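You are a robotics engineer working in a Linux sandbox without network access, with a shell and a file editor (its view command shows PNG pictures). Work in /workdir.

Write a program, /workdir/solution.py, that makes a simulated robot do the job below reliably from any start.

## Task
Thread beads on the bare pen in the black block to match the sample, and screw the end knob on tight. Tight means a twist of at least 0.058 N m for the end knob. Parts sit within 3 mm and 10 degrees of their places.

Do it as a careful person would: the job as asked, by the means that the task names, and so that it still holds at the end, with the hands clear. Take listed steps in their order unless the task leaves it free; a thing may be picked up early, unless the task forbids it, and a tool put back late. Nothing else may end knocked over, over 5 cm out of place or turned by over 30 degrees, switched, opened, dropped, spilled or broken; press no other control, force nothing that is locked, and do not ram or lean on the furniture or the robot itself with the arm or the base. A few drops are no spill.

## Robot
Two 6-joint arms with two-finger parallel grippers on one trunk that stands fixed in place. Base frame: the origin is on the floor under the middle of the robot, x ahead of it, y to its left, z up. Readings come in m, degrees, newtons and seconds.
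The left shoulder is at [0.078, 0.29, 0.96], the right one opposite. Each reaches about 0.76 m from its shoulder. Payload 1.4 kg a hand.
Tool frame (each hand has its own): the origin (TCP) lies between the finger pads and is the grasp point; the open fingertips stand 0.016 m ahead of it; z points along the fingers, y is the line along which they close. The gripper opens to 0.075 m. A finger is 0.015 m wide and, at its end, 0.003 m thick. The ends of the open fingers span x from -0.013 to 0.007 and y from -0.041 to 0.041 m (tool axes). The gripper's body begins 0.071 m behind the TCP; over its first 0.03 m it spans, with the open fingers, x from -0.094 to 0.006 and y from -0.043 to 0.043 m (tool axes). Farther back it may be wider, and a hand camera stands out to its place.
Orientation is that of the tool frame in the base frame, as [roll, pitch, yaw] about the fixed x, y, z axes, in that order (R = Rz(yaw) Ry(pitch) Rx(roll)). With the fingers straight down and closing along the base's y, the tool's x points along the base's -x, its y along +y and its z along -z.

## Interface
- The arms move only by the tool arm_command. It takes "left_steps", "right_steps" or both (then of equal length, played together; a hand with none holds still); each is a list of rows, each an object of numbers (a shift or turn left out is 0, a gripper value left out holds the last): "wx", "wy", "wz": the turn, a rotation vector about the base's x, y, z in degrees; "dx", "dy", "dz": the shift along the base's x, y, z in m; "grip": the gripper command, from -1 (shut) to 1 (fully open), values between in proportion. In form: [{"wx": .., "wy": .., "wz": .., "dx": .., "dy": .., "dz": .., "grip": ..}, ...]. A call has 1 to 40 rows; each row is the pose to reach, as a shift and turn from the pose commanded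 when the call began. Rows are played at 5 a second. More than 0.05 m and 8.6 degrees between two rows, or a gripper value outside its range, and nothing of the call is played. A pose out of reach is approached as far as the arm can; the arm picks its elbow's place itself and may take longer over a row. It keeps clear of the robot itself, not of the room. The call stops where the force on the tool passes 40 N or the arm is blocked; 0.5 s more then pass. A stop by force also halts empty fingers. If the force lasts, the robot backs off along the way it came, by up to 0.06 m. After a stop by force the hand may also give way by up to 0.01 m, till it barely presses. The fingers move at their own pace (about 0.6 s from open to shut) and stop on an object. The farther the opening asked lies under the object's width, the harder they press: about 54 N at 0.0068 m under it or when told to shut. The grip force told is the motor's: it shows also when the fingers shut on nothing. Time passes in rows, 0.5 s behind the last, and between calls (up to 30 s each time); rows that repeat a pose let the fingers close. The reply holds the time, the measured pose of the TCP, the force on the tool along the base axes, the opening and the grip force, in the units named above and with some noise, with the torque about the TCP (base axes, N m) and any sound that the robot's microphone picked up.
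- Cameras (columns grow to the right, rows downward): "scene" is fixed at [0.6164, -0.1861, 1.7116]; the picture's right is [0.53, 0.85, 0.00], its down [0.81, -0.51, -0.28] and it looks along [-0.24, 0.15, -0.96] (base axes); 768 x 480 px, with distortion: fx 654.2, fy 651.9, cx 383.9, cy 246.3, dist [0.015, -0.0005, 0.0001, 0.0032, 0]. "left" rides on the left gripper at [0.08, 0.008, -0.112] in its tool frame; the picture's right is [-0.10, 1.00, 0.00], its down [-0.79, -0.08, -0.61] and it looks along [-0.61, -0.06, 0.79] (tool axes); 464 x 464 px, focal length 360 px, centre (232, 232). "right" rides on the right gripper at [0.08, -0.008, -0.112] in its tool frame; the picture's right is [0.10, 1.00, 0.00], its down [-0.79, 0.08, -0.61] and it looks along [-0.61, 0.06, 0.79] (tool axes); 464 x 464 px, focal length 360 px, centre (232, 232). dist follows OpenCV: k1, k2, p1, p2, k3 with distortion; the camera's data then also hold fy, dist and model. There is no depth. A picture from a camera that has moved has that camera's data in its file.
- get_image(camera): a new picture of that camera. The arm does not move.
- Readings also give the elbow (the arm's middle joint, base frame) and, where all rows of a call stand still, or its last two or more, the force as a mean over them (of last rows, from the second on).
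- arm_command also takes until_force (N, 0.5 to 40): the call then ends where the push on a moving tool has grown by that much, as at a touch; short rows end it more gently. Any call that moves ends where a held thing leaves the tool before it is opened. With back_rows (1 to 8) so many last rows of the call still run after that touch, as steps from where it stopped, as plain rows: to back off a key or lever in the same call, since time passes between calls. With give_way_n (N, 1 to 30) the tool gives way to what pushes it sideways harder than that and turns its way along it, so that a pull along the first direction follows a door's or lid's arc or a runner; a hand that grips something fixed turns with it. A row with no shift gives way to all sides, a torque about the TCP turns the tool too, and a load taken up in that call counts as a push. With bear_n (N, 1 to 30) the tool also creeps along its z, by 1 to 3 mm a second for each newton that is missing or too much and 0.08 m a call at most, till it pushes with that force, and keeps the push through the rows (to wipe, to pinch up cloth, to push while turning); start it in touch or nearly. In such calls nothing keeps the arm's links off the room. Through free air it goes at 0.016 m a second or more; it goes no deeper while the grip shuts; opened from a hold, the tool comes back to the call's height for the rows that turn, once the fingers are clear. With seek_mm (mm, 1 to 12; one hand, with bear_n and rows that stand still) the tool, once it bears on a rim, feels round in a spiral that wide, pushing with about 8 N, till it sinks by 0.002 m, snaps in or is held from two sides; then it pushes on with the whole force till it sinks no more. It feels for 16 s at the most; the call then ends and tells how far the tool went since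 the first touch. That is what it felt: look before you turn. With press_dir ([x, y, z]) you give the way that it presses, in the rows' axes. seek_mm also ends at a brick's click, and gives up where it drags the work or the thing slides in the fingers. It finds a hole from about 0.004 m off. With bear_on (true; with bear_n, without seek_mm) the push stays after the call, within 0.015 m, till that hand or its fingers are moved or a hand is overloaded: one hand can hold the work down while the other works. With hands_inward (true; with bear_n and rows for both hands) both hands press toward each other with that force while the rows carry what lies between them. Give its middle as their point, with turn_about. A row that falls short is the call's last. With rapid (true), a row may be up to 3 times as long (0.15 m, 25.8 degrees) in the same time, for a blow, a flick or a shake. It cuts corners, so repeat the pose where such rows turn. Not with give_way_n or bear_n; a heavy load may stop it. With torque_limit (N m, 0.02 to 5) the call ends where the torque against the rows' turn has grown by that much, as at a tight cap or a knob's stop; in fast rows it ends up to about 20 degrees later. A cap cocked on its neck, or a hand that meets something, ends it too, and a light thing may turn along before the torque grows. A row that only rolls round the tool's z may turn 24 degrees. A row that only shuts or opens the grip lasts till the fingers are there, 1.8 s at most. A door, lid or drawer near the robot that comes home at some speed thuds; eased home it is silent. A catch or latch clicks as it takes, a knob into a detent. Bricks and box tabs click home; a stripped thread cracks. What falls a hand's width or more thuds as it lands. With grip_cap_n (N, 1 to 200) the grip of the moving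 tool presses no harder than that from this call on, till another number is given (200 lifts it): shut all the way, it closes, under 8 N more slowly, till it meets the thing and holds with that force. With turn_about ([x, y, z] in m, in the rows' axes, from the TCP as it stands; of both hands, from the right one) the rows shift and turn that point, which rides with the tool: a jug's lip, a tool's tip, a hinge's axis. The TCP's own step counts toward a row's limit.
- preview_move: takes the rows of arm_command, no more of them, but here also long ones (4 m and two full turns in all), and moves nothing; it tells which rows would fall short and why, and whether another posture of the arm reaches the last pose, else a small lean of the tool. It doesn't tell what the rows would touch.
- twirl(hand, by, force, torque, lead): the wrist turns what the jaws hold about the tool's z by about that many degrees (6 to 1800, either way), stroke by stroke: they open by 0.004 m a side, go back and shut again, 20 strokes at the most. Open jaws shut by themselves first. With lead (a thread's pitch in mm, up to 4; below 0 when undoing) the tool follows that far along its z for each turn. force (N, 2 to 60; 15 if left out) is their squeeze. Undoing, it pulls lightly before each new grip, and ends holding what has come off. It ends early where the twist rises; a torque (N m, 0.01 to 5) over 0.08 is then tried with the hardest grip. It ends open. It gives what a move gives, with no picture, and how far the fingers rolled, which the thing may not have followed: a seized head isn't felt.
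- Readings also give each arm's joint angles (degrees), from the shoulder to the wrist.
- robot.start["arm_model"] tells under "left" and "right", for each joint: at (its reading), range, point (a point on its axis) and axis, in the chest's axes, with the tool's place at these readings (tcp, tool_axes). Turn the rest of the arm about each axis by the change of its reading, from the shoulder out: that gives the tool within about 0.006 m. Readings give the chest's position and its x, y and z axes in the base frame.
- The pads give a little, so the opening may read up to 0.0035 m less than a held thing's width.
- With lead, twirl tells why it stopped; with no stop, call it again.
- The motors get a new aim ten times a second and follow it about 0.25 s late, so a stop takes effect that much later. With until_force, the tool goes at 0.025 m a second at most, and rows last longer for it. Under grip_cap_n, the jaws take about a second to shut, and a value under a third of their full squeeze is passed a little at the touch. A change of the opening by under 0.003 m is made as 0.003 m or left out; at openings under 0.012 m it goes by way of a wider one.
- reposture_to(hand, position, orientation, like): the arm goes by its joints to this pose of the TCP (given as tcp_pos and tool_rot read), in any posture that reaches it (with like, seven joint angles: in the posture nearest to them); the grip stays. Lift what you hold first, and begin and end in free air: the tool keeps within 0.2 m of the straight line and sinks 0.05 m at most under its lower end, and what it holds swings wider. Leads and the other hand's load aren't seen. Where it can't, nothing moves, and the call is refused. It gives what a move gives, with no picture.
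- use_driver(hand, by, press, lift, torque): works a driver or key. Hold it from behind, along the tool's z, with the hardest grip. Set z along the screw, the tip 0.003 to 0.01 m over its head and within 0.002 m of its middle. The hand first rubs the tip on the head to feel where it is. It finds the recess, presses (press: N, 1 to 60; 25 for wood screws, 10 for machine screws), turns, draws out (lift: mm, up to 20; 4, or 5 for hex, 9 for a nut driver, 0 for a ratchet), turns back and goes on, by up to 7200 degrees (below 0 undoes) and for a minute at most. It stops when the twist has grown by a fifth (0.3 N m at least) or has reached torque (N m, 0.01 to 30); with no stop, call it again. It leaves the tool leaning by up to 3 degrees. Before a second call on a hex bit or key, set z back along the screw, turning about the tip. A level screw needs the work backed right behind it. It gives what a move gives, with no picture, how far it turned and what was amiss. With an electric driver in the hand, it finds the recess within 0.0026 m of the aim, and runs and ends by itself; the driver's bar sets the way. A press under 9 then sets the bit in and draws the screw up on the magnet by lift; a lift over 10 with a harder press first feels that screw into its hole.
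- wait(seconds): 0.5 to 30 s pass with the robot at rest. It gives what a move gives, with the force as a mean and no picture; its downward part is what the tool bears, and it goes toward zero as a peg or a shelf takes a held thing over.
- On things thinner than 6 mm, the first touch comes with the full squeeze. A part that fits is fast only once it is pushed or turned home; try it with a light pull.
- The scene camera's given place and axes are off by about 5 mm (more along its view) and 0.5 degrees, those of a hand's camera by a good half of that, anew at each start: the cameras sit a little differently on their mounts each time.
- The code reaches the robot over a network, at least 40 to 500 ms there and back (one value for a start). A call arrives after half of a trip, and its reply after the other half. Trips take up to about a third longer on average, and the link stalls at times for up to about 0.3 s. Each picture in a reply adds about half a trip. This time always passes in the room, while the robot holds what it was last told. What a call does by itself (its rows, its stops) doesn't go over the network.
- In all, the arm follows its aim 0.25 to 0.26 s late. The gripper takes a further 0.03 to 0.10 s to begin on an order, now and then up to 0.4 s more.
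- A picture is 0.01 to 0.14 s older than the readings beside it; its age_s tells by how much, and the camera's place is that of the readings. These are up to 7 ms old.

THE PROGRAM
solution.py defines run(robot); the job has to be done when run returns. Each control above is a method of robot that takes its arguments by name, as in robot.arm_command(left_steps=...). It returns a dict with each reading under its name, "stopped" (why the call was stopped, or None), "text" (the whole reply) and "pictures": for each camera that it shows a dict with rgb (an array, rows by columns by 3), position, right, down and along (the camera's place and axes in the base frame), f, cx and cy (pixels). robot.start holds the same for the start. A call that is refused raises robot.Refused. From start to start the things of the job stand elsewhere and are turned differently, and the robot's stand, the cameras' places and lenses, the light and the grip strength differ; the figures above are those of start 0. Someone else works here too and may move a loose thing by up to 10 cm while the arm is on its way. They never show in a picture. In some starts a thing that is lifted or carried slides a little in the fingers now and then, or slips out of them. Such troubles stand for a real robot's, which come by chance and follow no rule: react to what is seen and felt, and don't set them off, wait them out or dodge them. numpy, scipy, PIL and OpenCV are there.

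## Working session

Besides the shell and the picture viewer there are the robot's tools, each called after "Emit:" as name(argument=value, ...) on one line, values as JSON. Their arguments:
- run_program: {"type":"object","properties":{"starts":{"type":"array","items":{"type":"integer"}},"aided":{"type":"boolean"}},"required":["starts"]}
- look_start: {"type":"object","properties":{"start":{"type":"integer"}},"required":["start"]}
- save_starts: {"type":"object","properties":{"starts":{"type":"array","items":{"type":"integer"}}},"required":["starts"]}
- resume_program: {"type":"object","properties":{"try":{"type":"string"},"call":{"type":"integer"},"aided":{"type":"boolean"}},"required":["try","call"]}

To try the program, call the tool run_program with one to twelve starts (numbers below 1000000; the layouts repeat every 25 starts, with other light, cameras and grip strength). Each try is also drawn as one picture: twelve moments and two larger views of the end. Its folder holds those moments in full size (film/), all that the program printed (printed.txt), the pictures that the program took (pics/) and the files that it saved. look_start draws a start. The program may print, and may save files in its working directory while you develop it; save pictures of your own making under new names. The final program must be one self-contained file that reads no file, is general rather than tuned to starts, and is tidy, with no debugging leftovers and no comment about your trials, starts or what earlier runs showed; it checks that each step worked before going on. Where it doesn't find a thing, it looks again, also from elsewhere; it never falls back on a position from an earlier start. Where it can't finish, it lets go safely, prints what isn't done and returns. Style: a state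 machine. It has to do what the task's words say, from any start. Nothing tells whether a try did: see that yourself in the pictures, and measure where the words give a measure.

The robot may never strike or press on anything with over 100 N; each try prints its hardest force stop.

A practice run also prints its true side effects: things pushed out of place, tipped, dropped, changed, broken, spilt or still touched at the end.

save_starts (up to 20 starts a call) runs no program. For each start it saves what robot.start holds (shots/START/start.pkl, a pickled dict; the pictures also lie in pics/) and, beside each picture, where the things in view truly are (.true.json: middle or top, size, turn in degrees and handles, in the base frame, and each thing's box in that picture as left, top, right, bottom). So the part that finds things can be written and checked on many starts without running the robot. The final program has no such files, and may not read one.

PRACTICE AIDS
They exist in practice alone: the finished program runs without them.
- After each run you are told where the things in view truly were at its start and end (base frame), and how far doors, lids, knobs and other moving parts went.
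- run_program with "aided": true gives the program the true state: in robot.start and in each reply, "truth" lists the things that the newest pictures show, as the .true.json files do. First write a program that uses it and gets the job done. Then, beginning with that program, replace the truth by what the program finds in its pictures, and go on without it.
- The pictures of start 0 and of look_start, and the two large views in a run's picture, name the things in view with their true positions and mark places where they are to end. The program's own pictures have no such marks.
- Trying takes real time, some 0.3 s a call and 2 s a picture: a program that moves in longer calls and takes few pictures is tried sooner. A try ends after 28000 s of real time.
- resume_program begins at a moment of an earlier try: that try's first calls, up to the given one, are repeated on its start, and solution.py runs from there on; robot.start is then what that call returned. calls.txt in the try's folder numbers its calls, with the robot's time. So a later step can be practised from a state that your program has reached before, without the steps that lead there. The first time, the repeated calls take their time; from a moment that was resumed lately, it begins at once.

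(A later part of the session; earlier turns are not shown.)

```bash
cd /workdir; sed -n 1,310p src/g_job.py
```

```text
# ---------------------------------------------------------------- the job

# Survey views: ahead of and beside the work's middle (m), the hand's swing and tilt (degrees).
SIGHTS = [(-0.06, -0.22, 0, 10), (0.08, -0.22, 30, 20), (0.18, -0.08, 15, 12), (-0.10, -0.05, -20, 5),
          (0.06, 0, 25, 30), (0.19, 0.03, -10, 12), (-0.02, 0, 0, 18), (0.08, 0.18, -35, 20),
          (-0.08, 0.16, 10, 10), (0.01, 0.08, -45, 25)]
TILTS = (0, 10, 20, 25, 30, 35, 40, 45, 48, 51, 54)             # of a picking hand, in degrees
ABOVE = 55 * MM * UP                                            # from where it looks at its part
TRIALS = np.array([0, 0, 0.9, -0.9, 0, 1.5, -1.5]) * MM         # lengthwise offsets of the tries at the rod
Grasp = namedtuple("Grasp", "arm azimuth tilt opening")
Post = namedtuple("Post", "cost azimuth pose balls")            # a place to watch a pen from
Threading = namedtuple("Threading", "cost azimuth watch")


def strain(q):
    """A cost that grows as the arm stretches, which makes it less precise."""
    return max(0, 65 - q[2] / DEG) / 10


def tower(place):
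    return [np.r_[place[:2], height, 13 * MM] for height in np.arange(COLLAR - 25 * MM, TIP + 5 * MM, 10 * MM)]


def grip_point(kind, tilt):
    """Where a part's middle lies in the tool frame when the fingertips reach round its foot."""
    height = max(1.6 * MM, 0.32 * kind.half)
    return hand_pose(np.array([-1.5 * MM, 0, height - kind.half]), 0, tilt).local(np.zeros(3))


class Job:
    """The state machine: each state is a method that returns the next one."""

    TRIES = 7

    def __init__(self, robot):
        self.rig = Rig(robot)
        self.arms, self.ground = self.rig.arms, self.rig.ground
        self.views, self.things = [], []
        self.middle = self.pen = self.tip = self.sample = None
        self.order, self.done = [], 0
        self.posts, self.tried = {}, []
        self.thing = self.grasp = self.held = None
        self.in_doubt = False           # whether the next part may be on the rod already
        self.tight = False
        self.failures, self.searches = Counter(), 0

    def run(self):
        state = self.survey
        while state:
            try:
                state = state()
            except (Trouble, self.rig.robot.Refused) as trouble:
                print(f"{state.__name__}: {trouble}")
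                self.failures[state.__name__, self.done] += 1
                spent = self.failures[state.__name__, self.done] >= self.TRIES
                state = self.finish if spent else self.recover

    @property
    def kind(self):
        return self.order[self.done]

    @property
    def seat(self):
        """The height of the top of what is threaded."""
        return COLLAR + sum(2 * kind.half for kind in self.order[:self.done])

    def rest(self, number):
        """Where the middle of a part belongs."""
        tops = np.cumsum([2 * kind.half for kind in self.order])
        return flat(self.pen) + (COLLAR + tops[number] - self.order[number].half) * UP

    @property
    def foot(self):
        """The point about which the pen leans in its socket."""
        return flat(self.pen) + (TABLE + 6 * MM) * UP

    # ------------------------------------------------------------ looking around

    def survey(self):
        """Look over the table from many poses, calibrate the arms and find everything."""
        self.views = []
        for arm in self.arms:
            self.rig.anchor(arm)
            for bearing in (50, 25, -5):
                self.rig.travel(arm, arm.home(bearing * DEG), OPEN)
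                self.views.append(self.rig.look(arm))
        self.ground.carve(self.views, self.arms)
        self.ground.solid[:] = False
        self.ground.measure()
        beads = [found[0].place for kind in BEADS[1:]
                 if (found := gather(self.views, kind, 45, least=2))]
        if not beads:
            raise Trouble("no beads in view")
        self.middle = flat(np.mean(beads, axis=0)) + TABLE * UP
        self.views += self.look_around(self.middle, SIGHTS)
        for arm in self.arms:
            find_fingertips(arm, [view for view in self.views if view.arm is arm])
        for view in self.views:
            view.place()
        calibrate(self.arms, self.views)
        self.update_things(self.views)
        return self.read_sample

    def look_around(self, middle, sights):
        ahead, views = unit(flat(middle)), []
        for arm in self.arms:
            self.rig.park(self.rig.other(arm))
            for far, beside, swing, tilt in sights:
                target = middle + far * ahead + beside * arm.inward * np.cross(UP, ahead)
                pose = self.overview(arm, target, swing * DEG * arm.inward, tilt * DEG)
                if pose is not None:
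                    self.rig.travel(arm, pose, OPEN)
                    views.append(self.rig.look(arm))
        return views

    def overview(self, arm, target, swing, tilt):
        """A high pose that looks at a target, as near to the given swing and tilt as there is room."""
        changes = sorted(product(range(-75, 76, 15), range(0, 41, 5)), key=lambda c: abs(c[0]) + 3 * c[1])
        for more_swing, more_tilt in np.radians(changes):
            angles = arm.bearing(target) + swing + more_swing, tilt + more_tilt
            near = arm.facing(target, *angles, 0)
            pose = arm.facing(target, *angles, (near.at(CORNER)[2] - CRUISE - 0.02) / (near.R @ GAZE)[2])
            q = arm.solve(pose)
            if (q is not None and arm.distance(pose.p) > 0.19 and self.rig.gap(arm, q, OPEN) > 0.05
                    and self.ground.room(arm.balls(q, OPEN), self.rig.towers) > 0.04):
                return pose
        return None

    def update_things(self, views):
        """Take the pen, the sample, the loose parts and the obstacles from new views."""
        things = take_stock(views)
        for barrel in [thing for thing in things if thing.kind is BARREL][1::-1]:
            top = np.array([flat(barrel.place) + 22 * MM * heading(a) + (TABLE + BLOCK[2]) * UP for a in range(6)])
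            colour = np.median([sample(s.view.colour, s.view.project(top)[None]) for s in barrel.sightings], axis=(0, 1, 2))
            if WOOD.likeness(colour) > 0.5:
                self.sample = barrel.place
            elif colour[2] < -0.6 and (self.pen is None or norm(barrel.place - self.pen) > 4 * MM):
                self.pen, self.tip = barrel.place, flat(barrel.place) + TIP * UP
        if self.pen is None or self.sample is None:
            raise Trouble("the bare pen or the sample is not in view")
        fresh = [thing for thing in things if thing.kind in PARTS and norm(thing.place - self.pen) < 0.45]
        self.things = fresh + [old for old in self.things if seen_empty(views, old.place) == 0
                               and all(norm(old.place - new.place) > 0.02 for new in fresh)]
        self.rig.towers = tower(self.pen) + tower(self.sample)
        self.ground.carve(self.views, self.arms)
        self.ground.forget([self.pen, self.sample], self.things)
        self.ground.measure()
        self.posts = {arm: self.find_posts(arm, self.pen, TIP - 30 * MM) for arm in self.arms}

    def find_posts(self, arm, place, height):
        """The poses from which an arm's camera sees a pen from the side, the best first."""
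        target, posts = flat(place) + height * UP, []
        for distance, swing in product((0.25, 0.29, 0.33, 0.38, 0.44), np.radians(range(-100, 101, 5))):
            azimuth = arm.bearing(place) + swing
            for tilt in np.radians([40, 33]):
                pose = arm.facing(target, azimuth, tilt, distance)
                q = arm.solve(pose)
                if q is not None and self.in_sight(pose.times(arm.mount()).p, target):
                    balls = arm.balls(q, OPEN)
                    if self.ground.room(balls, self.rig.towers) > 0.015 and arm.distance(pose.p) > 0.17:
                        posts.append(Post(12 * (distance - 0.25) + 0.1 * abs(swing) + strain(q), azimuth, pose, balls))
                        break
        return sorted(posts, key=lambda post: post.cost)

    def side_views(self, place, count):
        """Close views of a pen from different sides."""
        views, azimuths = [], []
        for arm in sorted(self.arms, key=lambda each: each.distance(place)):
            self.rig.park(self.rig.other(arm))
            for post in self.find_posts(arm, place, COLLAR + 30 * MM) if len(views) < count else []:
                if len(views) < count and all(abs(wrap(post.azimuth - azimuth)) > 27 * DEG for azimuth in azimuths):
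                    self.rig.travel(arm, post.pose, OPEN)
                    views.append(self.rig.look(arm))
                    azimuths.append(post.azimuth)
        if not views:
            raise Trouble("no pose gives a side view")
        return views

    def in_sight(self, eye, target):
        """Whether the other pen stands neither before nor behind the one that is looked at."""
        side = unit(np.cross(UP, target - eye))
        return max(abs(side @ (place - eye)) for place in (self.pen, self.sample)) > 0.035

    def read_sample(self):
        views = self.side_views(self.sample, 2 + self.failures["read_sample", 0])
        for view in views:
            barrel = trace(view, BARREL, self.sample, view.pixels(7 * MM, self.sample))
            view.camera = view.camera.moved(self.sample - view.on_plane(barrel.pixel, self.sample))
        stack = read_stack(views, self.sample)
        note("  stack", [(k.name, round(s, 2)) for k, s in stack])
        if min(score for _, score in stack) < 0.3:
            raise Trouble("the sample's beads are not clear")
        self.order = [kind for kind, _ in stack] + [KNOB]
        print("sample:", ", ".join(kind.name for kind in self.order))
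        return self.choose

    def search(self):
        """Look over the table again, each time from other poses."""
        self.searches += 1
        wider = 1 + 0.15 * self.failures["choose", self.done]
        sights = np.array(SIGHTS[self.searches % 2::2]) * [wider, wider, 1, 1]
        sights += np.random.default_rng(self.searches).uniform(-1, 1, sights.shape) * [0.03, 0.03, 15, 3]
        views = self.look_around(flat(self.pen) * 0.9 + TABLE * UP, sights)
        self.views = self.views[-30:] + views
        self.update_things(views)
        return self.inspect if self.in_doubt else self.choose if self.order else self.read_sample

    def seated(self, view, number):
        """How far from its nominal place a view shows a threaded bead, or None if it is not there."""
        kind, rest = self.order[number], self.rest(number)
        place = view.on_plane(trace(view, kind, rest, view.pixels(8 * MM, rest)).pixel, rest)
        note("  seated", view.id, kind.name, (place - rest) * 1e3, "%.2f" % match([view], kind, place))
        return place - rest if match([view], kind, place) > 0.3 and abs(place - rest)[2] < 5 * MM else None

    def inspect(self):
        """See whether the part that left the fingers got onto the pen."""
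        loose = sum(thing.kind is self.kind for thing in self.things)
        self.in_doubt = False
        if loose >= self.order[self.done:].count(self.kind):
            return self.choose
        if self.kind is KNOB or all(self.seated(view, self.done) is not None for view in self.side_views(self.pen, 2)):
            return self.advance
        return self.choose

    def verify(self):
        """Look at the finished pen."""
        views = self.side_views(self.pen, 2)
        for number, kind in enumerate(self.order):
            if all(self.seated(view, number) is None for view in views):
                print(f"the {kind.name} does not show in its place")
                self.tight = False
        return self.finish

    # ------------------------------------------------------------ picking

    def choose(self):
        """Choose the next part, the arm and the hand's direction."""
        plans = [(*plan, thing) for thing in self.things if thing.kind is self.kind for plan in self.grasps(thing)]
        ways = {key: self.threading(*key) for key in {(grasp.arm, grasp.tilt) for _, grasp, _ in plans}}

        def total(plan):
            cost, (arm, azimuth, tilt, _), _ = plan
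            repeats = sum(each.arm is arm and abs(each.azimuth - azimuth) < 25 * DEG for each in self.tried)
            return cost + repeats + (ways[arm, tilt].cost if ways[arm, tilt] else 20)

        for _, self.grasp, self.thing in sorted(plans, key=total):
            arm, azimuth, tilt, opening = self.grasp
            climb = self.rig.climb(arm, hand_pose(self.thing.place, azimuth, tilt, offset=grip_point(self.kind, tilt)))
            if all(self.ground.room(arm.balls(q, opening), self.rig.towers) > 0 for q in climb[2:]):
                break
        else:
            raise Trouble(f"no {self.kind.name} is in view and within reach")
        self.tried.append(self.grasp)
        note("  chose", self.thing.place * 1e3, self.grasp.arm.name, (self.grasp.azimuth - self.grasp.arm.bearing(self.thing.place)) / DEG, self.grasp.tilt / DEG, self.grasp.opening * 1e3)
        return self.pick

    def grasps(self, thing):
        """The ways to take a part, each with its cost."""
        others = self.rig.towers + [np.r_[other.place, other.kind.radius] for other in self.things if other is not thing]
        for arm, tilt, swing in product(self.arms, TILTS, range(-120, 121, 10)):
            azimuth = arm.bearing(thing.place) + swing * DEG
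            pose = hand_pose(thing.place, azimuth, tilt * DEG, offset=grip_point(thing.kind, tilt * DEG))
            q = arm.solve(pose, 2 * DEG)
            if q is None or not self.ground.shows(pose.times(arm.mount()).p + ABOVE, thing.place, others):
                continue
            for spare, penalty in ((21 * MM, 0), (11 * MM, 2)):
                opening = 2 * thing.kind.radius + spare
                room = self.ground.room(arm.balls(q, opening), others, int(thing.raised))
                if room > 0:
                    cost = abs(tilt - 36) / 8 + abs(swing) / 40 + strain(q) / 2 + 0.5 * max(0, 10 - room / MM)
                    yield cost + penalty, Grasp(arm, azimuth, tilt * DEG, opening)
                if room > 10 * MM:
                    break

    def pick(self):
        """Close in on the part under the hand's camera, take it and lift it.

        A view from above and the height at which the fingertips touch down give the part's place;
        the flat view from between the fingers only centres it sideways.
        """
        arm, azimuth, tilt, opening = self.grasp
        thing, kind, offset = self.thing, self.kind, grip_point(self.kind, tilt)
        self.rig.park(self.rig.other(arm))
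        self.rig.travel(arm, hand_pose(thing.place + ABOVE, azimuth, tilt, offset=offset), opening)
        self.things.remove(thing)
        above = self.sight(thing.place, 15 * MM)
        if above.share < (0.2 if kind is KNOB else 0.6) or kind.oddness(above.colour) > 1.3:
            raise Trouble(f"the {kind.name} is no longer where it was")
        place = above.view.at_height(above.pixel, thing.place[2])
        self.rig.land(arm, offset, place + 22 * MM * UP, 3 * MM, 3 * MM)
        self.rig.hover(arm, offset, place, 2.5 * MM, 2.5 * MM)
        height = self.rig.touch_down(arm) + kind.half
        if abs(height - place[2]) > 6 * MM:
            raise Trouble("the fingertips meet something at another height than the part's foot")
        place = above.view.at_height(above.pixel, height)
        close = self.sight(place, 3 * MM)
        if close.share > 0.6:
            side = close.view.across(place)
            place += side * (side @ (close.view.on_plane(close.pixel, place) - place))
        self.rig.land(arm, offset, place, 1.3 * MM, 0.9 * MM)
        if norm(place - arm.pose.at(offset)) > 2.5 * MM:
            raise Trouble("the fingers do not get to the part")
        self.rig.grip(arm, 0)
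        self.held = arm.pose.local(place) * [1, 0, 1]
        self.check_hold()
        self.rig.rise(arm)
        return self.align if self.threading(arm, tilt) else self.set_down

    def sight(self, place, reach):
        """The picking hand's sighting of its part within reach of a place."""
```

```bash
cd /workdir; sed -n 311,600p src/g_job.py; cat dev/foot.py dev/x_noscrew.py dev/ed.py
```

```text
        view, kind = self.rig.look(self.grasp.arm), self.kind
        mask = np.maximum(view.standing(), np.maximum(view.mask(kind), 0.4 * (kind is KNOB)))
        seen = examine(view, kind, place, view.pixels(reach, place), mask)
        if reach > 5 * MM:
            seen = examine(view, kind, view.at_height(seen.pixel, place[2]), 3, mask)
        note("  sight", view.id, kind.name, view.at_height(seen.pixel, place[2]) * 1e3, "%.2f %.2f" % (seen.share, kind.oddness(seen.colour)), seen.pixel - view.project(place))
        return seen

    def holding(self):
        return -1 * MM < 2 * self.kind.radius - self.grasp.arm.width < 4 * MM

    def check_hold(self):
        if not self.holding():
            raise Trouble(f"the fingers do not hold the {self.kind.name}")

    # ------------------------------------------------------------ threading

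    def over_pen(self, arm, azimuth, tilt, height, offset):
        """The joints that hold a part on the pen's axis at a height, if there is room for the arm."""
        q = arm.solve(hand_pose(flat(self.pen) + height * UP, azimuth, tilt, offset=offset))
        if q is None or self.ground.room(arm.balls(q, AJAR), tower(self.sample)) < 12 * MM:
            return None
        return q

    def threading(self, arm, tilt):
        """The hand's azimuth over the pen and a pose from which the other hand can watch."""
        if tilt < 20 * DEG:
            return None
        offset, ways = grip_point(self.kind, tilt), []
        wanted = (135 + 5 * (self.failures["align", self.done] % 3)) * DEG
        for swing in range(-30, 71, 10):
            azimuth = arm.bearing(self.pen) + swing * DEG * arm.inward
            path = [self.over_pen(arm, azimuth, tilt, height, offset) for height in (TIP + 0.04, TIP + 0.01, self.seat)]
            if all(q is not None for q in path):
                busy = np.vstack([arm.balls(q, AJAR) for q in path])
                for post in self.posts[self.rig.other(arm)]:
                    error = abs(abs(wrap(azimuth - post.azimuth)) - wanted)
                    if error < 18 * DEG:
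                        cost = abs(swing - 22) / 40 + strain(path[1]) + post.cost + (error / (9 * DEG)) ** 2
                        ways.append((cost, azimuth, post, busy))
        for cost, azimuth, post, busy in sorted(ways, key=lambda way: way[0]):
            if gap_between(post.balls, busy) > 0.03:
                return Threading(cost, azimuth, post.pose)
        return None

    def rod_offset(self, views):
        """How far across some like views the rod's tip lies from the pen's axis, and how much higher."""
        side = views[0].across(self.tip)
        bead = self.seated(views[0], self.done - 1) if TIP - self.seat < 20 * MM else None
        guess, reach = (np.zeros(3), 9 * MM) if bead is None else (bead, 1.5 * MM)
        offset, clear = find_rod(views, self.foot, self.tip + flat(guess), self.seat + 2 * MM, reach)
        note("  ", views[-1].id, "rod %.1f %.3f" % ((guess @ side + offset) * 1e3, clear))
        if clear > 0.01:
            return guess + offset * side
        if bead is None:
            raise Trouble(f"the {views[0].arm.name} camera does not show the rod")
        return guess

    def measure(self, plate):
        """Where the held part has to go to sit on the rod's tip, as both cameras see it.

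        The plate is the watching camera's picture from before the part came down.
        """
        arm, kind = self.grasp.arm, self.kind
        own, watch, part = self.rig.look(arm), self.rig.look(plate.arm), arm.pose.at(self.held)
        bounds = [1, arm.width / 2 + 0.2 * MM, 1]
        points = np.clip(kind.points @ arm.pose.R, np.negative(bounds), bounds) @ arm.pose.R.T
        fit = trace(own, kind, part, own.pixels(3 * MM, part), points=points)
        slid = own.on_plane(fit.pixel, part) - part if fit.share > 0.35 else np.zeros(3)
        note("  ", own.id, "part", 1e3 * (own.on_plane(fit.pixel, part) - part), "%.2f" % fit.share)
        mask = (watch.mask(kind) + 0.5) * watch.changed(plate, part - 15 * MM * UP) - 0.5
        fit = trace(watch, kind, part + slid, watch.pixels(4.5 * MM, part), mask)
        note("  ", watch.id, "part", 1e3 * (watch.on_plane(fit.pixel, part) - part), "%.2f" % fit.share)
        DEV.setdefault("fits", []).append(dict(view=watch.id, own=own.id, plate=plate.id, part=part, points=points, kind=kind.name, tip=self.tip, seat=self.seat, done=self.done))
        if fit.share < 0.12:
            raise Trouble(f"the {watch.arm.name} camera does not show the {kind.name} over the rod")
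        shift, rod = watch.on_plane(fit.pixel, part) - part, self.rod_offset([plate, watch])
        sides = np.array([own.across(self.tip), plate.across(self.tip)])
        offsets = np.sum(sides * [self.rod_offset([own]) - slid, rod - shift], axis=1)
        level = np.r_[np.linalg.solve(sides[:, :2], offsets), 0]
        height = plate.on_plane(plate.project(self.tip + rod - shift), self.tip + level)[2] if rod[2] else TIP
        return flat(self.tip) + level + (height + kind.half) * UP

    def align(self):
        """Carry the part over the rod and line it up with the tip."""
        arm, tilt = self.grasp.arm, self.grasp.tilt
        way, watcher = self.threading(arm, tilt), self.rig.other(arm)
        if way is None:
            raise Trouble("there is no room over the pen")
        note("  thread", (way.azimuth - arm.bearing(self.pen)) / DEG, wrap(way.azimuth - azimuth_of(way.watch.R[:, 2])) / DEG, way.cost, norm(way.watch.times(watcher.mount()).p - self.tip))
        self.rig.park(watcher)
        self.rig.travel(arm, hand_pose(self.tip + 40 * MM * UP, way.azimuth, tilt, offset=self.held))
        self.rig.travel(watcher, way.watch, OPEN)
        plate, trial = self.rig.look(watcher), TRIALS[self.failures["align", self.done]] * heading(way.azimuth)
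        target, targets = self.tip + self.kind.half * UP, []
        for tolerance in [3 * MM] + [0.4 * MM] * 6:
            self.check_hold()
            self.rig.hover(arm, self.held, target, 7 * MM, tolerance)
            targets.append(self.measure(plate) + trial)
            target = np.median(targets[-3:], axis=0)
            miss = target - arm.crossing(self.held, target[2])
            note("  miss %.2f" % (norm(miss) * 1e3), (targets[-1] - self.tip) * 1e3)
            if norm(miss) < 0.5 * MM and norm(flat(targets[-1] - target)) < 1 * MM:
                self.set_on_rod(target[2])
                return self.lower
        raise Trouble("the part does not line up with the rod")

    def set_on_rod(self, height):
        """Sink the part past the height at which the rod's tip would stop it."""
        arm = self.grasp.arm
        depth, least = (7 * MM, 2.5 * MM) if self.kind is KNOB else (12 * MM, 5 * MM)
        self.in_doubt = True
        self.rig.sink(arm, self.held, height - depth)
        note("  sunk", (arm.pose.at(self.held) - flat(self.tip) - height * UP) * 1e3)
        if arm.pose.at(self.held)[2] < height - least:
            return
        if self.kind is KNOB:           # a knob that the thread has caught would lift the pen
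            self.rig.follow(arm, self.rig.line(arm, arm.pose, arm.pose.moved(12 * MM * UP)))
            if self.seated(self.rig.look(arm), self.done - 1) is None:
                return self.rig.sink(arm, self.held, height - depth)
        self.in_doubt = False
        raise Trouble(f"the {self.kind.name} did not go onto the rod")

    def lower(self):
        """Take the part down the rod, which stands the pen upright, and let go."""
        arm = self.grasp.arm
        start, place = arm.pose, arm.pose.at(self.held)
        height = min(place[2], self.rest(self.done)[2] + 3 * MM)
        end = flat(place + (self.foot - place) * (place[2] - height) / (place[2] - self.foot[2])) + height * UP
        if self.kind is KNOB:
            end = flat(self.pen) + (place[2] - 2 * MM) * UP
        self.held = None
        self.rig.follow(arm, self.rig.line(arm, start, start.moved(end - place)))
        self.let_go(arm)
        return self.confirm

    def let_go(self, arm):
        self.rig.grip(arm, min(arm.width + 12 * MM, OPEN))
        if self.grasp and arm is self.grasp.arm:
            self.held = None
        self.rig.rise(arm)

    def confirm(self):
        if self.kind is not KNOB and self.seated(self.rig.look(self.rig.other(self.grasp.arm)), self.done) is None:
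            raise Trouble(f"the {self.kind.name} bead is not on the pen")
        return self.advance

    def advance(self):
        print(f"the {self.kind.name} is on the rod")
        self.done, self.tried, self.in_doubt = self.done + 1, [], False
        return self.choose if self.done < len(self.order) else self.screw

    # ------------------------------------------------------------ screwing

    def arc(self, arm, tilt, azimuths, height):
        """The joints that take the fingertips round the pen's axis; None where there is no room."""
        return [self.over_pen(arm, azimuth, tilt, height, grip_point(KNOB, tilt)) for azimuth in azimuths]

    def stroke_plan(self):
        """The arm, tilt and azimuths of the widest clockwise stroke, and a pose to watch it from."""
        plans = []
        for arm, tilt in product(self.arms, np.radians([40, 35, 45, 30, 50])):
            azimuths = arm.bearing(self.pen) - np.radians(np.arange(-60, 61, 5))
            free = [q is not None for q in self.arc(arm, tilt, azimuths, TIP + 10 * MM)]
            for first, count in product(range(len(azimuths)), (15, 13, 11, 9, 7)):
                if sum(free[first:first + count]) == count:
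                    cost = -count + abs(first + count // 2 - 12) / 3 + abs(tilt / DEG - 40) / 5 + 5 * arm.distance(self.pen)
                    plans.append((cost, arm, tilt, azimuths[first:first + count]))
        posts = {arm: self.find_posts(self.rig.other(arm), self.pen, COLLAR) for arm in self.arms}
        for _, arm, tilt, azimuths in sorted(plans, key=lambda plan: plan[0]):
            path = self.arc(arm, tilt, azimuths[::2], TIP)
            if all(q is not None for q in path):
                busy = np.vstack([arm.balls(q, AJAR) for q in path])
                for post in posts[arm]:
                    if gap_between(post.balls, busy) > 0.03:
                        return arm, tilt, azimuths, post.pose
        raise Trouble("there is no room to turn the knob")

    def screw(self):
        """Turn the knob stroke by stroke until it drags the block along.

        Most of a stroke is made with a light grip that slips on the seated knob; only its last
        degrees are made with the full grip. The block resists with well over the twist asked for.
        """
        for each in self.arms:
            self.rig.park(each)
        arm, tilt, azimuths, watch = self.stroke_plan()
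        note("  stroke", arm.name, tilt / DEG, (azimuths[[0, -1]] - arm.bearing(self.pen)) / DEG)
        watcher, offset = self.rig.other(arm), grip_point(KNOB, tilt)
        knob = flat(self.pen) + (self.rest(-1)[2] + 0.5 * MM) * UP
        self.rig.travel(watcher, watch, OPEN)
        self.rig.travel(arm, hand_pose(knob + 20 * MM * UP, azimuths[0], tilt, offset=offset), AJAR)
        bead = self.seated(self.rig.look(arm), len(self.order) - 2)
        if bead is None:
            raise Trouble("the pen is not where it was")
        knob[2] += bead[2]
        turns = [block_turn(self.rig.look(watcher), self.pen, np.arange(0, 90) * DEG)]

        def swing(angles, lift):
            return [self.rig.joints(arm, hand_pose(knob + lift * UP, azimuth, tilt, offset=offset)) for azimuth in angles]

        for stroke in range(int(10 * 2 * np.pi / np.ptp(azimuths))):
            self.rig.follow(arm, swing(azimuths[::-1] if stroke else azimuths[:1], 6 * MM))
            self.rig.land(arm, offset, knob, 2 * MM, 1.5 * MM)
            self.rig.grip(arm, 0, 14)
            note("  grip", (arm.pose.at(offset) - knob) * 1e3, arm.width * 1e3, DEV['calls'][-1][2][arm.name + '_grasp_force'])
            if not 11 * MM < arm.width < 16 * MM:
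                self.done -= arm.width < 8 * MM
                raise Trouble("the fingers do not hold the knob")
            self.rig.follow(arm, swing(azimuths[1:-3], -3 * MM))
            self.rig.grip(arm, 0)
            self.rig.follow(arm, swing(azimuths[-3:], -3 * MM))
            note("  end ", (arm.pose.at(offset) - knob) * 1e3, arm.width * 1e3)
            self.rig.grip(arm, AJAR)
            turns.append(block_turn(self.rig.look(watcher), self.pen, turns[-1] + np.arange(-25, 8) * DEG))
            note("stroke", stroke, "block %.1f" % ((turns[-1] - turns[0]) / DEG))
            if np.median(turns[-5:-1]) - turns[-1] > 5.5 * DEG:
                self.tight = True
                self.rig.rise(arm)
                return self.verify
        raise Trouble("the knob does not get tight")

    # ------------------------------------------------------------ troubles and the end

    def free_spots(self):
        """Places on the bare table, those within the easiest reach of both arms first."""
        places = [flat(self.pen) + TABLE * UP - distance * heading(azimuth_of(self.pen) + swing)
                  for distance, swing in product(np.arange(0.11, 0.3, 0.03), np.radians(range(-90, 91, 15)))]
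        for place in sorted(places, key=lambda each: max(abs(arm.distance(each) - 0.4) for arm in self.arms)):
            if (all(norm(place - thing.place) > 0.05 for thing in self.things)
                    and all(seen_empty(self.views, place + 0.025 * heading(a)) for a in range(6))):
                yield place

    def set_down(self):
        """Stand the held part on a free spot."""
        arm, tilt = self.grasp.arm, self.grasp.tilt
        others = [np.r_[other.place, other.kind.radius] for other in self.things] + self.rig.towers
        for place, swing in product(self.free_spots(), np.radians([0, 25, -25])):
            place = place + self.kind.half * UP
            pose = hand_pose(place, arm.bearing(place) + swing, tilt, offset=self.held)
            q = arm.solve(pose)
            if (q is not None and self.ground.room(arm.balls(q, AJAR), others) > -1 * MM
                    and self.ground.room(arm.balls(q, AJAR) + [0, 0, 0.01, 0.01], others) > -1 * MM):
                self.rig.park(self.rig.other(arm))
                self.rig.travel(arm, pose.moved(8 * MM * UP))
                self.rig.sink(arm, self.held, place[2] - 2 * MM)
                self.things.append(Thing(self.kind, flat(arm.pose.at(self.held)) + place[2] * UP))
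                self.let_go(arm)
                return self.search if self.failures["align", self.done] else self.choose
        raise Trouble("there is no free spot on the table")

    def holder(self):
        """The arm that carries a part, if one does."""
        return self.grasp.arm if self.held is not None and self.holding() else None

    def recover(self):
        """Get the hands clear, then try again or look at how things stand."""
        holder = self.holder()
        for arm in self.arms:
            self.rig.anchor(arm)
            if arm is not holder:
                self.rig.grip(arm, max(AJAR, arm.width))
            self.rig.rise(arm)
        if holder:
            return self.set_down if self.failures["align", self.done] % 3 == 0 else self.align
        self.held = None
        if self.order and self.done == len(self.order):
            return self.screw
        return self.search if self.posts else self.survey

    def finish(self):
        """Put down what is still held, clear the hands and tell how far the job got."""
        for arm in self.arms:
            try:
                if arm is self.holder():
                    self.rig.rise(arm)
                    self.set_down()
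                self.let_go(arm)
                self.rig.park(arm)
            except (Trouble, self.rig.robot.Refused) as trouble:
                print(f"finish: {trouble}")
        left = [kind.name for kind in self.order[self.done:]] if self.order else ["threading"]
        print("done: the beads match the sample and the knob is tight" if self.tight
              else "not done: " + ", ".join(left + ["tightening"]))


def run(robot):
    Job(robot).run()


# ---- dev only
import pickle, sys, traceback, time
np.set_printoptions(precision=1, suppress=True, linewidth=200)
DEV = dict(calls=[], views=[], notes=[])
class Logged:
    def __init__(s, r): s._r = r; s.start = r.start; s.Refused = r.Refused; DEV['start'] = r.start; DEV['truth'] = r.start.get('truth')
    def __getattr__(s, fn):
        def call(**k):
            r = getattr(s._r, fn)(**k)
            DEV['calls'].append((fn, k, {a: b for a, b in r.items() if a != 'pictures'}))
            if 'truth' in r: DEV['truth'] = r['truth']
            ex = [l for l in r['text'].split('\n') if l and not l.startswith(('left_', 'right_', 'chest', 'clock', 'taken', 'head pan', 'left joints allow', 'right joints allow'))]
            if ex or r.get('stopped'): print('  !!', len(DEV['calls']), r.get('stopped'), str(ex)[:200])
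            return r
        return call
NOTES = open("notes.txt", "w")
def note(*a): print(len(DEV["calls"]), *a, file=NOTES, flush=True)
_print = print
def print(*a, **k):
    _print(*a, **k)
    if "file" not in k: _print(len(DEV["calls"]), "##", *a, file=NOTES, flush=True)
_vi = View.__init__
def _view(s, arm, picture):
    _vi(s, arm, picture); s.id = len(DEV['views'])
    p = dict(picture); p['rgb'] = cv2.imencode('.png', p['rgb'])[1]
    DEV['views'].append(dict(arm=arm.name, q=arm.q, sense=arm.sense, width=arm.width, picture=p, truth=DEV['truth'], call=len(DEV['calls']),
        tag=[f.name for f in traceback.extract_stack()[-6:-2]], errors=arm.errors.copy(), tips=arm.tips.copy(), table=arm.table_colour))
_run = run
def run(robot):
    View.__init__ = _view; t = time.time(); c = time.process_time()
    try: _run(Logged(robot))
    except Exception: traceback.print_exc(file=sys.stdout)
    finally:
        print('calls', len(DEV['calls']), 'views', len(DEV['views']), 'real %.0f cpu %.0f' % (time.time() - t, time.process_time() - c))
        pickle.dump(DEV, open('dev.pkl', 'wb'))

def screw(self): return self.finish
Job.screw = screw
def sub(fn,a,b,cnt=1):
    fn='/workdir/src/'+[x for x in __import__('os').listdir('/workdir/src') if x.startswith(fn) and x.endswith('.py')][0]
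    s=open(fn).read(); assert s.count(a)>=1,(fn,a); open(fn,'w').write(s.replace(a,b,cnt))
def between(fn,a,b,new):
    fn='/workdir/src/'+[x for x in __import__('os').listdir('/workdir/src') if x.startswith(fn) and x.endswith('.py')][0]
    s=open(fn).read(); i=s.index(a); j=s.index(b,i+1); open(fn,'w').write(s[:i]+new+s[j:])
```

```bash
cd /workdir/dev; cat w15.py; python w15.py 032; cat off.py; ls ../runs | tail -12
```

```text
import sys,glob,re
import numpy as np
for run in sys.argv[1:]:
  for fn in sorted(glob.glob(f'/workdir/runs/{run}*/notes.txt')):
    print(fn.split('/')[-2]); cur=None; ch=''; kind=''; T=0
    for l in open(fn):
        v=lambda k=0: np.array([float(x) for x in re.findall(r'\[(.*?)\]',l)[k].split()])
        w=l.split()
        if ' chose ' in l: ch='%s s%.0f t%.0f o%.0f'%(w[-4][0],float(w[-3]),float(w[-2]),float(w[-1]))
        if ' touch ' in l: T=float(w[3])-740
        if ' sight ' in l: kind=w[3]
        if ' thread ' in l: cur=dict(P=[],M=[],L=0,R=[],C=[],T=[],th='%.0f/%.0f/%.0f'%(float(w[2]),abs(float(w[3])),100*float(w[5])))
        if '##' in l and not re.search('is on the rod|sample:|calls ',l) and not (cur and '## align' in l): print('   ',l.strip(),'|',kind,ch)
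        if cur is None: continue
        if ' land ' in l: cur['L']+=1
        if ' part ' in l and '##' not in l: cur['P'].append(v()); cur['R'].append(float(w[-1]))
        if ' rod ' in l and '##' not in l: cur['C'].append(float(w[-1]))
        if ' miss ' in l: cur['M'].append('%.1f'%float(w[2])); cur['T'].append(v())
        if ' sunk ' in l or '## align' in l:
            P=np.array(cur['P']); f=lambda a:'%.1f,%.1f,%.1f'%tuple(a); R=np.array(cur['R'])
            if cur['T']: print(' %-6s %-15s %+.0f %s own %s obs %s sd %.1f sh %.1f rod %.2f L%d m %s'%(kind,ch,T,cur['th'],f(np.median(P[::2],0)),f(np.median(P[1::2],0)),np.linalg.norm(np.std(cur['T'],0)[:2]),R[1::2].min(),min(cur['C']),cur['L'],' '.join(cur['M'])), 'sunk %.1f'%v()[2] if ' sunk ' in l else l.split('align:')[1].strip())
            else: print('   ',l.strip())
            cur=None
032_start101
 gold   r s0 t35 o35    +1 20/132/27 own -0.2,0.1,-0.2 obs -1.1,-0.2,-1.4 sd 0.6 sh 0.5 rod 0.09 L7 m 1.9 0.5 sunk -12.1
 purple r s0 t35 o38    +1 20/132/27 own -0.2,0.1,-0.2 obs 0.1,0.0,-1.1 sd 0.2 sh 0.5 rod 0.09 L9 m 2.9 0.6 0.1 sunk -13.1
 white  r s0 t35 o38    +1 20/132/27 own -0.2,0.2,-0.9 obs 0.6,0.1,-1.9 sd 0.5 sh 0.4 rod 0.08 L32 m 2.6 0.8 0.8 0.7 0.8 1.6 0.3 sunk -11.0
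 pink   r s0 t30 o43    +0 20/132/27 own -0.2,0.2,-1.3 obs -0.9,-0.1,-0.6 sd 0.1 sh 0.6 rod 0.10 L2 m 3.5 0.4 sunk -11.2
 teal   r s0 t35 o38    +0 20/132/27 own -0.1,0.1,0.3 obs 0.2,0.0,-0.7 sd 0.3 sh 0.5 rod 0.08 L8 m 2.3 0.2 sunk -11.9
 gold   r s0 t35 o35    +1 20/132/27 own -0.1,0.1,-0.2 obs -0.1,0.0,-1.6 sd 0.5 sh 0.5 rod 0.10 L17 m 4.8 0.7 0.8 0.3 sunk -12.6
 knob   r s0 t48 o35    +1 30/137/23 own 1.9,-1.0,-1.2 obs -1.5,-0.3,-0.9 sd 0.2 sh 0.5 rod 0.10 L4 m 1.6 0.3 sunk -3.4
    327 ##   !! 327 None ['heard: thud'] | knob r s0 t48 o35
    333 ## not done: tightening | knob r s0 t48 o35
032_start103
    20 ## survey: the left arm stopped: it fell short |  
 gold   l s0 t35 o35    -3 -50/134/28 own -0.1,0.0,0.0 obs -2.0,1.1,1.6 sd 0.3 sh 0.5 rod 0.09 L8 m 3.9 0.1 sunk -12.3
 purple l s0 t35 o38    -3 -50/134/28 own -0.1,0.0,0.4 obs -1.8,0.9,2.1 sd 0.1 sh 0.6 rod 0.09 L3 m 2.4 0.1 sunk -11.3
 white  l s0 t35 o38    -3 -50/134/28 own -0.2,-0.1,-0.4 obs -4.2,2.2,5.8 sd 0.3 sh 0.4 rod 0.09 L7 m 8.0 0.4 sunk -3.6
    174 ## align: the white did not go onto the rod | white l s0 t35 o38
 white  l s0 t35 o38    -3 -50/139/28 own -0.2,-0.1,-0.3 obs -4.0,1.7,5.3 sd 5.1 sh 0.5 rod 0.09 L11 m 7.8 7.1 3.5 0.1 2.4 0.4 sunk -3.5
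    206 ## align: the white did not go onto the rod | white l s0 t35 o38
 white  l s0 t35 o38    -3 -60/144/28 own 0.2,0.0,2.2 obs 0.9,-0.5,-1.1 sd 3.3 sh 0.5 rod 0.09 L17 m 3.8 2.0 2.3 0.2 sunk -3.4
    240 ## align: the white did not go onto the rod | white l s0 t35 o38
    275 ## pick: the white is no longer where it was | white l s-20 t35 o38
 white  l s40 t35 o38   -2 -50/134/28 own -0.2,-0.1,-0.1 obs -3.5,1.9,5.1 sd 0.3 sh 0.5 rod 0.10 L3 m 4.5 0.4 sunk -12.5
 pink   l s0 t35 o43    -2 -50/134/28 own -0.2,-0.1,-0.8 obs -2.3,1.2,1.5 sd 0.1 sh 0.5 rod 0.08 L7 m 5.1 0.1 sunk -13.3
 teal   l s0 t35 o38    -3 -50/134/28 own -0.3,-0.1,-0.6 obs -2.2,1.1,2.0 sd 0.1 sh 0.5 rod 0.07 L16 m 5.0 1.1 0.9 0.1 sunk -12.7
 gold   r s0 t51 o35    -2 10/139/24 own 1.3,-0.9,0.1 obs -0.7,-0.1,0.2 sd 1.9 sh 0.6 rod 0.08 L39 m 2.3 0.8 0.3 3.4 0.4 1.0 0.4 the part does not line up with the rod
 gold   r s0 t51 o35    -2 10/139/24 own -0.1,0.1,-0.1 obs -0.1,0.0,-0.1 sd 1.7 sh 0.6 rod 0.08 L37 m 3.5 1.6 1.5 2.3 1.0 0.8 1.8 the part does not line up with the rod
 gold   r s0 t51 o35    -2 20/149/24 own 0.0,0.0,-0.2 obs -0.1,0.0,-0.4 sd 3.7 sh 0.6 rod 0.06 L41 m 3.2 1.0 0.6 2.9 2.7 2.7 0.6 the part does not line up with the rod
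 gold   l s0 t35 o35    -2 -50/134/28 own -0.1,0.0,-0.6 obs -1.8,0.9,1.2 sd 0.3 sh 0.6 rod 0.07 L12 m 5.7 0.7 0.2 sunk -12.4
 knob   l s20 t35 o35   -3 -50/134/28 own -0.2,-0.1,-4.1 obs -2.8,1.5,2.0 sd 3.8 sh 0.3 rod 0.06 L16 m 5.9 0.7 0.9 1.0 0.3 sunk -2.0
    722 ## align: the knob did not go onto the rod | knob l s20 t35 o35
 knob   l s20 t35 o35   -3 -50/139/28 own -0.2,-0.1,-4.1 obs -2.8,1.2,1.9 sd 1.0 sh 0.4 rod 0.07 L14 m 8.1 0.6 0.3 0.8 0.4 sunk -5.2
    762 ## not done: tightening | knob l s20 t35 o35
032_start108
 gold   r s0 t35 o35    +1 70/134/32 own -0.1,0.0,0.0 obs 0.5,0.3,0.2 sd 0.2 sh 0.5 rod 0.09 L11 m 1.4 0.6 0.2 sunk -12.1
 purple r s0 t35 o38    +0 70/134/32 own -0.1,0.0,0.2 obs 0.5,0.3,0.7 sd 0.2 sh 0.6 rod 0.08 L14 m 2.1 0.6 0.3 sunk -13.1
    147 ## pick: the white is no longer where it was | white r s-70 t35 o38
    180 ##   !! 180 None ["left hand out of reach, approached as far as the arm can: row 6 (row 6: the arm would meet the robot's body; short by 0.003 m and 0.0 degrees)"] | white l s-60 t51 o38
    181 ##   !! 181 None ["left hand out of reach, approached as far as the arm can: row 2 (row 2: the arm would meet the robot's body; short by 0.004 m and 2.0 degrees)"] | white l s-60 t51 o38
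    181 ## pick: the left arm stopped: it fell short | white l s-60 t51 o38
    212 ##   !! 212 None ["left hand out of reach, approached as far as the arm can: row 6 (row 6: the arm would meet the robot's body; short by 0.003 m and 0.0 degrees)"] | white l s-60 t51 o38
    213 ##   !! 213 None ["left hand out of reach, approached as far as the arm can: row 2 (row 2: the arm would meet the robot's body; short by 0.004 m and 2.0 degrees)"] | white l s-60 t51 o38
    213 ## pick: the left arm stopped: it fell short | white l s-60 t51 o38
    247 ##   !! 247 None ["left hand out of reach, approached as far as the arm can: row 5 (row 5: the arm would meet the robot's body; short by 0.005 m and 1.0 degrees)"] | white l s-60 t51 o38
    248 ##   !! 248 None ["left hand out of reach, approached as far as the arm can: row 1 (row 1: the arm would meet the robot's body; short by 0.004 m and 1.0 degrees)"] | white l s-60 t51 o38
    249 ##   !! 249 None ["left hand out of reach, approached as far as the arm can: row 1 (row 1: the arm would meet the robot's body; short by 0.004 m and 1.0 degrees)"] | white l s-60 t51 o38
    250 ##   !! 250 None ["left hand out of reach, approached as far as the arm can: row 1 (row 1: the arm would meet the robot's body; short by 0.004 m and 1.0 degrees)"] | white l s-60 t51 o38
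    251 ##   !! 251 None ["left hand out of reach, approached as far as the arm can: row 1 (row 1: the arm would meet the robot's body; short by 0.005 m and 1.0 degrees)"] | white l s-60 t51 o38
    252 ##   !! 252 None ["left hand out of reach, approached as far as the arm can: row 1 (row 1: the arm would meet the robot's body; short by 0.005 m and 1.0 degrees)"] | white l s-60 t51 o38
    253 ## pick: the fingertips meet something at another height than the part's foot | white l s-60 t51 o38
    280 ## choose: no white is in view and within reach | white l s-60 t51 o38
    314 ##   !! 314 None ["left hand out of reach, approached as far as the arm can: row 7 (row 7: the arm would meet the robot's body; short by 0.006 m and 1.0 degrees)"] | white l s-60 t51 o38
    315 ##   !! 315 None ["left hand out of reach, approached as far as the arm can: row 2 (row 2: the arm would meet the robot's body; short by 0.003 m and 2.0 degrees)"] | white l s-60 t51 o38
    315 ## pick: the left arm stopped: it fell short | white l s-60 t51 o38
    350 ##   !! 350 None ["left hand out of reach, approached as far as the arm can: row 6 (row 6: the arm would meet the robot's body; short by 0.003 m and 0.0 degrees)"] | white l s-60 t51 o38
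    350 ## pick: the left arm stopped: it fell short | white l s-60 t51 o38
    376 ## choose: no white is in view and within reach | white l s-60 t51 o38
    408 ##   !! 408 None ["left hand out of reach, approached as far as the arm can: row 6 (row 6: the arm would meet the robot's body; short by 0.004 m and 0.0 degrees)"] | white l s-60 t51 o38
    409 ##   !! 409 None ["left hand out of reach, approached as far as the arm can: row 2 (row 2: the arm would meet the robot's body; short by 0.004 m and 2.0 degrees)"] | white l s-60 t51 o38
    409 ## pick: the left arm stopped: it fell short | white l s-60 t51 o38
    410 ## finish: the left arm stopped: it fell short | white l s-60 t51 o38
    411 ## not done: white, pink, teal, gold, knob, tightening | white l s-60 t51 o38
032_start110
 gold   r s30 t48 o25   -2 30/132/27 own -0.8,0.4,-0.6 obs -2.5,-0.9,1.4 sd 0.8 sh 0.4 rod 0.09 L34 m 3.6 0.6 0.6 0.9 1.2 0.1 0.5 the part does not line up with the rod
 gold   r s30 t48 o25   -2 40/137/23 own 0.1,0.0,-0.4 obs -1.9,-0.9,2.0 sd 0.9 sh 0.5 rod 0.09 L28 m 5.6 1.5 1.0 1.2 1.2 1.0 0.7 the part does not line up with the rod
 gold   r s30 t48 o25   -2 40/142/23 own 0.1,0.0,-0.4 obs -1.7,-0.6,1.6 sd 1.2 sh 0.4 rod 0.10 L34 m 4.5 1.2 0.6 0.7 0.5 1.6 1.5 the part does not line up with the rod
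 gold   l s0 t51 o35    -1 -40/137/23 own -0.1,0.0,-0.2 obs -1.0,0.4,0.0 sd 0.0 sh 0.6 rod 0.08 L2 m 0.4 sunk -14.0
 purple r s0 t45 o38    -1 30/132/27 own -0.3,0.1,-0.1 obs -0.5,-0.2,0.9 sd 1.3 sh 0.5 rod 0.08 L37 m 3.3 0.8 1.9 1.1 2.4 1.0 0.7 the part does not line up with the rod
 purple r s0 t45 o38    -1 30/137/27 own -0.6,0.3,0.2 obs -0.8,-0.2,0.9 sd 0.2 sh 0.6 rod 0.09 L7 m 2.9 0.2 sunk -12.3
 white  r s0 t45 o38    -1 30/132/27 own -0.5,0.3,-0.2 obs -0.4,-0.1,1.0 sd 0.5 sh 0.6 rod 0.09 L12 m 2.6 0.7 0.4 sunk -2.7
    421 ## align: the white did not go onto the rod | white r s0 t45 o38
 white  r s0 t45 o38    -1 30/137/27 own -0.4,0.2,-0.1 obs -0.7,-0.2,0.7 sd 0.7 sh 0.6 rod 0.09 L10 m 2.7 1.1 0.5 sunk -11.9
 pink   r s0 t45 o43    -1 30/132/27 own -2.1,1.0,-2.6 obs -0.9,-0.3,0.9 sd 1.7 sh 0.6 rod 0.09 L22 m 2.9 2.7 1.1 0.3 sunk -2.8
    497 ## align: the pink did not go onto the rod | pink r s0 t45 o43
 pink   r s0 t45 o43    -1 30/137/27 own -2.0,1.0,-2.6 obs -1.2,-0.3,1.1 sd 1.7 sh 0.6 rod 0.08 L13 m 3.3 0.9 1.2 0.4 sunk -2.8
    527 ## align: the pink did not go onto the rod | pink r s0 t45 o43
 pink   r s0 t45 o43    -1 40/142/27 own -2.3,0.7,-2.6 obs -0.9,-0.3,1.4 sd 0.9 sh 0.6 rod 0.10 L29 m 2.0 0.7 1.2 0.9 1.4 1.3 0.9 the part does not line up with the rod
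 pink   l s0 t51 o43    -1 -40/137/23 own -0.3,-0.1,-0.3 obs -0.9,0.4,-0.3 sd 0.9 sh 0.7 rod 0.08 L12 m 1.4 1.1 0.2 sunk -13.8
 teal   r s0 t45 o38    -1 30/132/27 own -0.2,0.1,-0.8 obs -1.2,-0.5,0.6 sd 0.3 sh 0.6 rod 0.09 L8 m 0.5 0.3 sunk -15.3
    684 ## choose: no gold is in view and within reach | teal r s0 t45 o38
    711 ## choose: no gold is in view and within reach | teal r s0 t45 o38
    737 ## choose: no gold is in view and within reach | teal r s0 t45 o38
    763 ## choose: no gold is in view and within reach | teal r s0 t45 o38
    791 ## choose: no gold is in view and within reach | teal r s0 t45 o38
    818 ## choose: no gold is in view and within reach | teal r s0 t45 o38
    846 ## choose: no gold is in view and within reach | teal r s0 t45 o38
    849 ## not done: gold, knob, tightening | teal r s0 t45 o38
032_start112
 gold   r s0 t35 o35    -1 60/135/31 own -0.2,0.1,0.4 obs -0.3,-0.1,-0.2 sd 0.0 sh 0.5 rod 0.04 L2 m 2.2 0.2 sunk -9.8
 purple r s40 t35 o38   +0 60/135/31 own -0.2,0.1,0.2 obs 0.3,0.1,-1.2 sd 0.2 sh 0.6 rod 0.04 L3 m 1.5 0.1 sunk -12.8
 white  r s0 t35 o38    +10 60/135/31 own -0.2,0.1,1.1 obs 0.4,0.1,0.8 sd 2.5 sh 0.3 rod 0.03 L17 m 3.6 0.7 0.5 4.8 0.2 5.2 0.1 sunk -10.9
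 pink   r s60 t35 o43   -0 60/135/31 own -0.3,0.1,-0.1 obs -0.2,-0.1,-0.6 sd 0.2 sh 0.6 rod 0.04 L8 m 3.2 0.4 sunk -12.3
 teal   r s0 t35 o38    +0 60/135/31 own -0.2,0.1,-0.1 obs 0.1,0.0,-1.2 sd 0.0 sh 0.6 rod 0.04 L5 m 0.9 0.2 sunk -11.9
    232 ##   !! 232 None ["left hand out of reach, approached as far as the arm can: row 40 (row 40: the arm would meet the robot's body; short by 0.009 m and 0.0 degrees)"] | teal l s-30 t54 o35
    232 ## pick: the left arm stopped: it fell short | teal l s-30 t54 o35
    275 ## align: the left arm stopped: it fell short
 gold   l s-30 t54 o35  -3 0/135/24 own -0.1,-0.1,0.8 obs 1.2,-0.2,4.7 sd 2.1 sh 0.2 rod 0.09 L45 m 3.8 1.6 2.8 1.8 0.6 3.6 2.2 the part does not line up with the rod
 gold   l s-30 t54 o35  -3 0/135/24 own -0.1,-0.1,0.8 obs 0.2,0.0,4.0 sd 2.2 sh 0.2 rod 0.09 L39 m 6.5 3.5 1.4 0.6 2.0 1.3 1.7 the part does not line up with the rod
 gold   r s0 t35 o35    -0 60/135/31 own -0.1,0.1,0.9 obs 0.0,0.0,-0.9 sd 0.1 sh 0.4 rod 0.05 L3 m 1.7 0.3 sunk -12.1
 knob   r s0 t35 o35    +0 60/135/31 own -0.2,0.1,0.3 obs -0.5,-0.2,-0.3 sd 0.3 sh 0.5 rod 0.03 L5 m 3.3 0.1 sunk -3.8
    497 ## not done: tightening | knob r s0 t35 o35
032_start120
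 gold   l s0 t35 o35    +10 -20/137/28 own -0.2,-0.2,0.1 obs -0.5,0.0,1.1 sd 0.2 sh 0.5 rod 0.07 L2 m 2.7 0.1 sunk -13.1
 purple l s0 t35 o38    +1 -20/137/28 own -0.2,-0.2,-0.5 obs -0.2,0.0,1.1 sd 0.1 sh 0.5 rod 0.06 L5 m 3.3 0.4 sunk -13.2
 white  l s0 t35 o38    +0 -20/137/28 own -0.1,-0.1,-0.4 obs 0.3,0.0,0.7 sd 0.4 sh 0.5 rod 0.06 L19 m 3.2 1.1 0.8 0.7 0.4 sunk -11.3
 pink   l s0 t35 o43    +1 -20/137/28 own -0.2,-0.2,-0.9 obs -1.0,0.1,1.2 sd 0.2 sh 0.6 rod 0.09 L5 m 4.6 0.6 0.3 sunk -12.8
 teal   l s0 t35 o38    +0 -20/137/28 own -0.3,-0.2,0.1 obs -0.8,0.1,1.7 sd 0.3 sh 0.6 rod 0.09 L15 m 4.6 0.7 0.4 sunk -12.6
 gold   l s0 t35 o35    +0 -20/137/28 own -0.2,-0.1,-0.1 obs 0.0,0.0,0.1 sd 0.2 sh 0.5 rod 0.06 L2 m 3.1 0.4 sunk -11.0
 knob   l s-80 t40 o35  -1 -20/137/28 own -0.2,-0.2,1.2 obs 1.7,-0.1,0.1 sd 0.4 sh 0.5 rod 0.08 L13 m 5.4 0.7 0.2 sunk -4.0
    311 ## not done: tightening | knob l s-80 t40 o35
032_start123
 gold   l s0 t40 o35    +1 -50/130/27 own 0.0,0.0,-0.1 obs 0.1,-0.1,0.0 sd 0.1 sh 0.5 rod 0.07 L8 m 3.7 0.3 sunk -14.8
 purple l s-80 t35 o38  +1 -40/130/31 own -0.2,-0.1,0.2 obs 1.1,-0.3,-0.1 sd 0.2 sh 0.4 rod 0.10 L6 m 4.2 0.2 sunk -14.1
 white  l s0 t40 o38    +0 -50/130/27 own -0.5,-0.1,-0.5 obs -0.9,0.6,0.7 sd 0.1 sh 0.4 rod 0.05 L2 m 3.7 0.1 sunk -12.0
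 pink   l s0 t40 o43    +1 -50/130/27 own -0.2,-0.1,-0.2 obs -0.2,0.2,0.5 sd 0.1 sh 0.6 rod 0.05 L4 m 3.4 0.2 sunk -11.4
 teal   l s0 t40 o38    +0 -50/130/27 own -0.3,-0.1,0.4 obs -0.2,0.2,1.4 sd 0.5 sh 0.5 rod 0.06 L12 m 3.4 0.6 0.5 0.5 sunk -13.5
 gold   l s50 t45 o35   +0 -50/130/27 own -0.1,0.0,0.7 obs -0.1,0.1,0.6 sd 0.6 sh 0.5 rod 0.07 L7 m 4.9 0.7 0.4 sunk -11.8
 knob   r s0 t54 o35    +0 20/135/24 own -0.5,0.3,1.6 obs -2.9,-0.7,1.4 sd 1.8 sh 0.5 rod 0.04 L10 m 4.7 2.1 0.2 sunk -3.4
    297 ## not done: tightening | knob r s0 t54 o35
import sys,glob,pickle,time; sys.path.insert(0,'/workdir/dev')
from prog import *
import prog
from common import sheet,crop,lab
np.set_printoptions(precision=2,suppress=True,linewidth=220)
def dev(run):
    g=sorted(glob.glob(f'/workdir/runs/{run}*/dev.pkl')); return pickle.load(open(g[0],'rb'))
def pic(v):
    p=dict(v['picture']); p['rgb']=cv2.imdecode(p['rgb'],1); return p
def arms_of(D): return {n:Arm(n,D['start']) for n in('left','right')}
def view_of(D,i,arms,cal=True):
    v=D['views'][i]; a=arms[v['arm']]; a.q=v['q']; a.sense=v['sense']; a.width=v['width']
    r=[c for c in D['calls'][:v['call']] if c[0]!='get_image'][-1][2]; a.read=Pose(np.array(r[a.name+'_tcp_pos']),a.read.R)
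    if cal: a.errors=v['errors'].copy(); a.tips=v['tips'].copy(); a.table_colour=v['table']
    V=View(a,pic(v)); V.id=i; V.truth=v['truth']; V.tag=v['tag']; return V
def things(D,n=None):
    T={}
    for t in [D['start'].get('truth',[])]+[v['truth'] or [] for v in D['views'][:n]]:
        for x in t: T[x['name'],tuple(x['centre'])]=x
    return list(T.values())
def half(im): return cv2.resize(im,None,fx=.5,fy=.5,interpolation=cv2.INTER_AREA)
STARTS=(100,101,103,108,110,112,117,119,120)
def calibrated(s):
    C=pickle.load(open('/workdir/dev/cal21.pkl','rb'))[s]; D=dev('021_start%d'%s); A=arms_of(D)
    for n,a in A.items(): a.errors,a.tips=C[n]
    return D,A,[view_of(D,i,A,0) for i in range(len(D['views']))]
031_start103
031_start108
031_start112
031_start120
031_start123
032_start101
032_start103
032_start108
032_start110
032_start112
032_start120
032_start123
```

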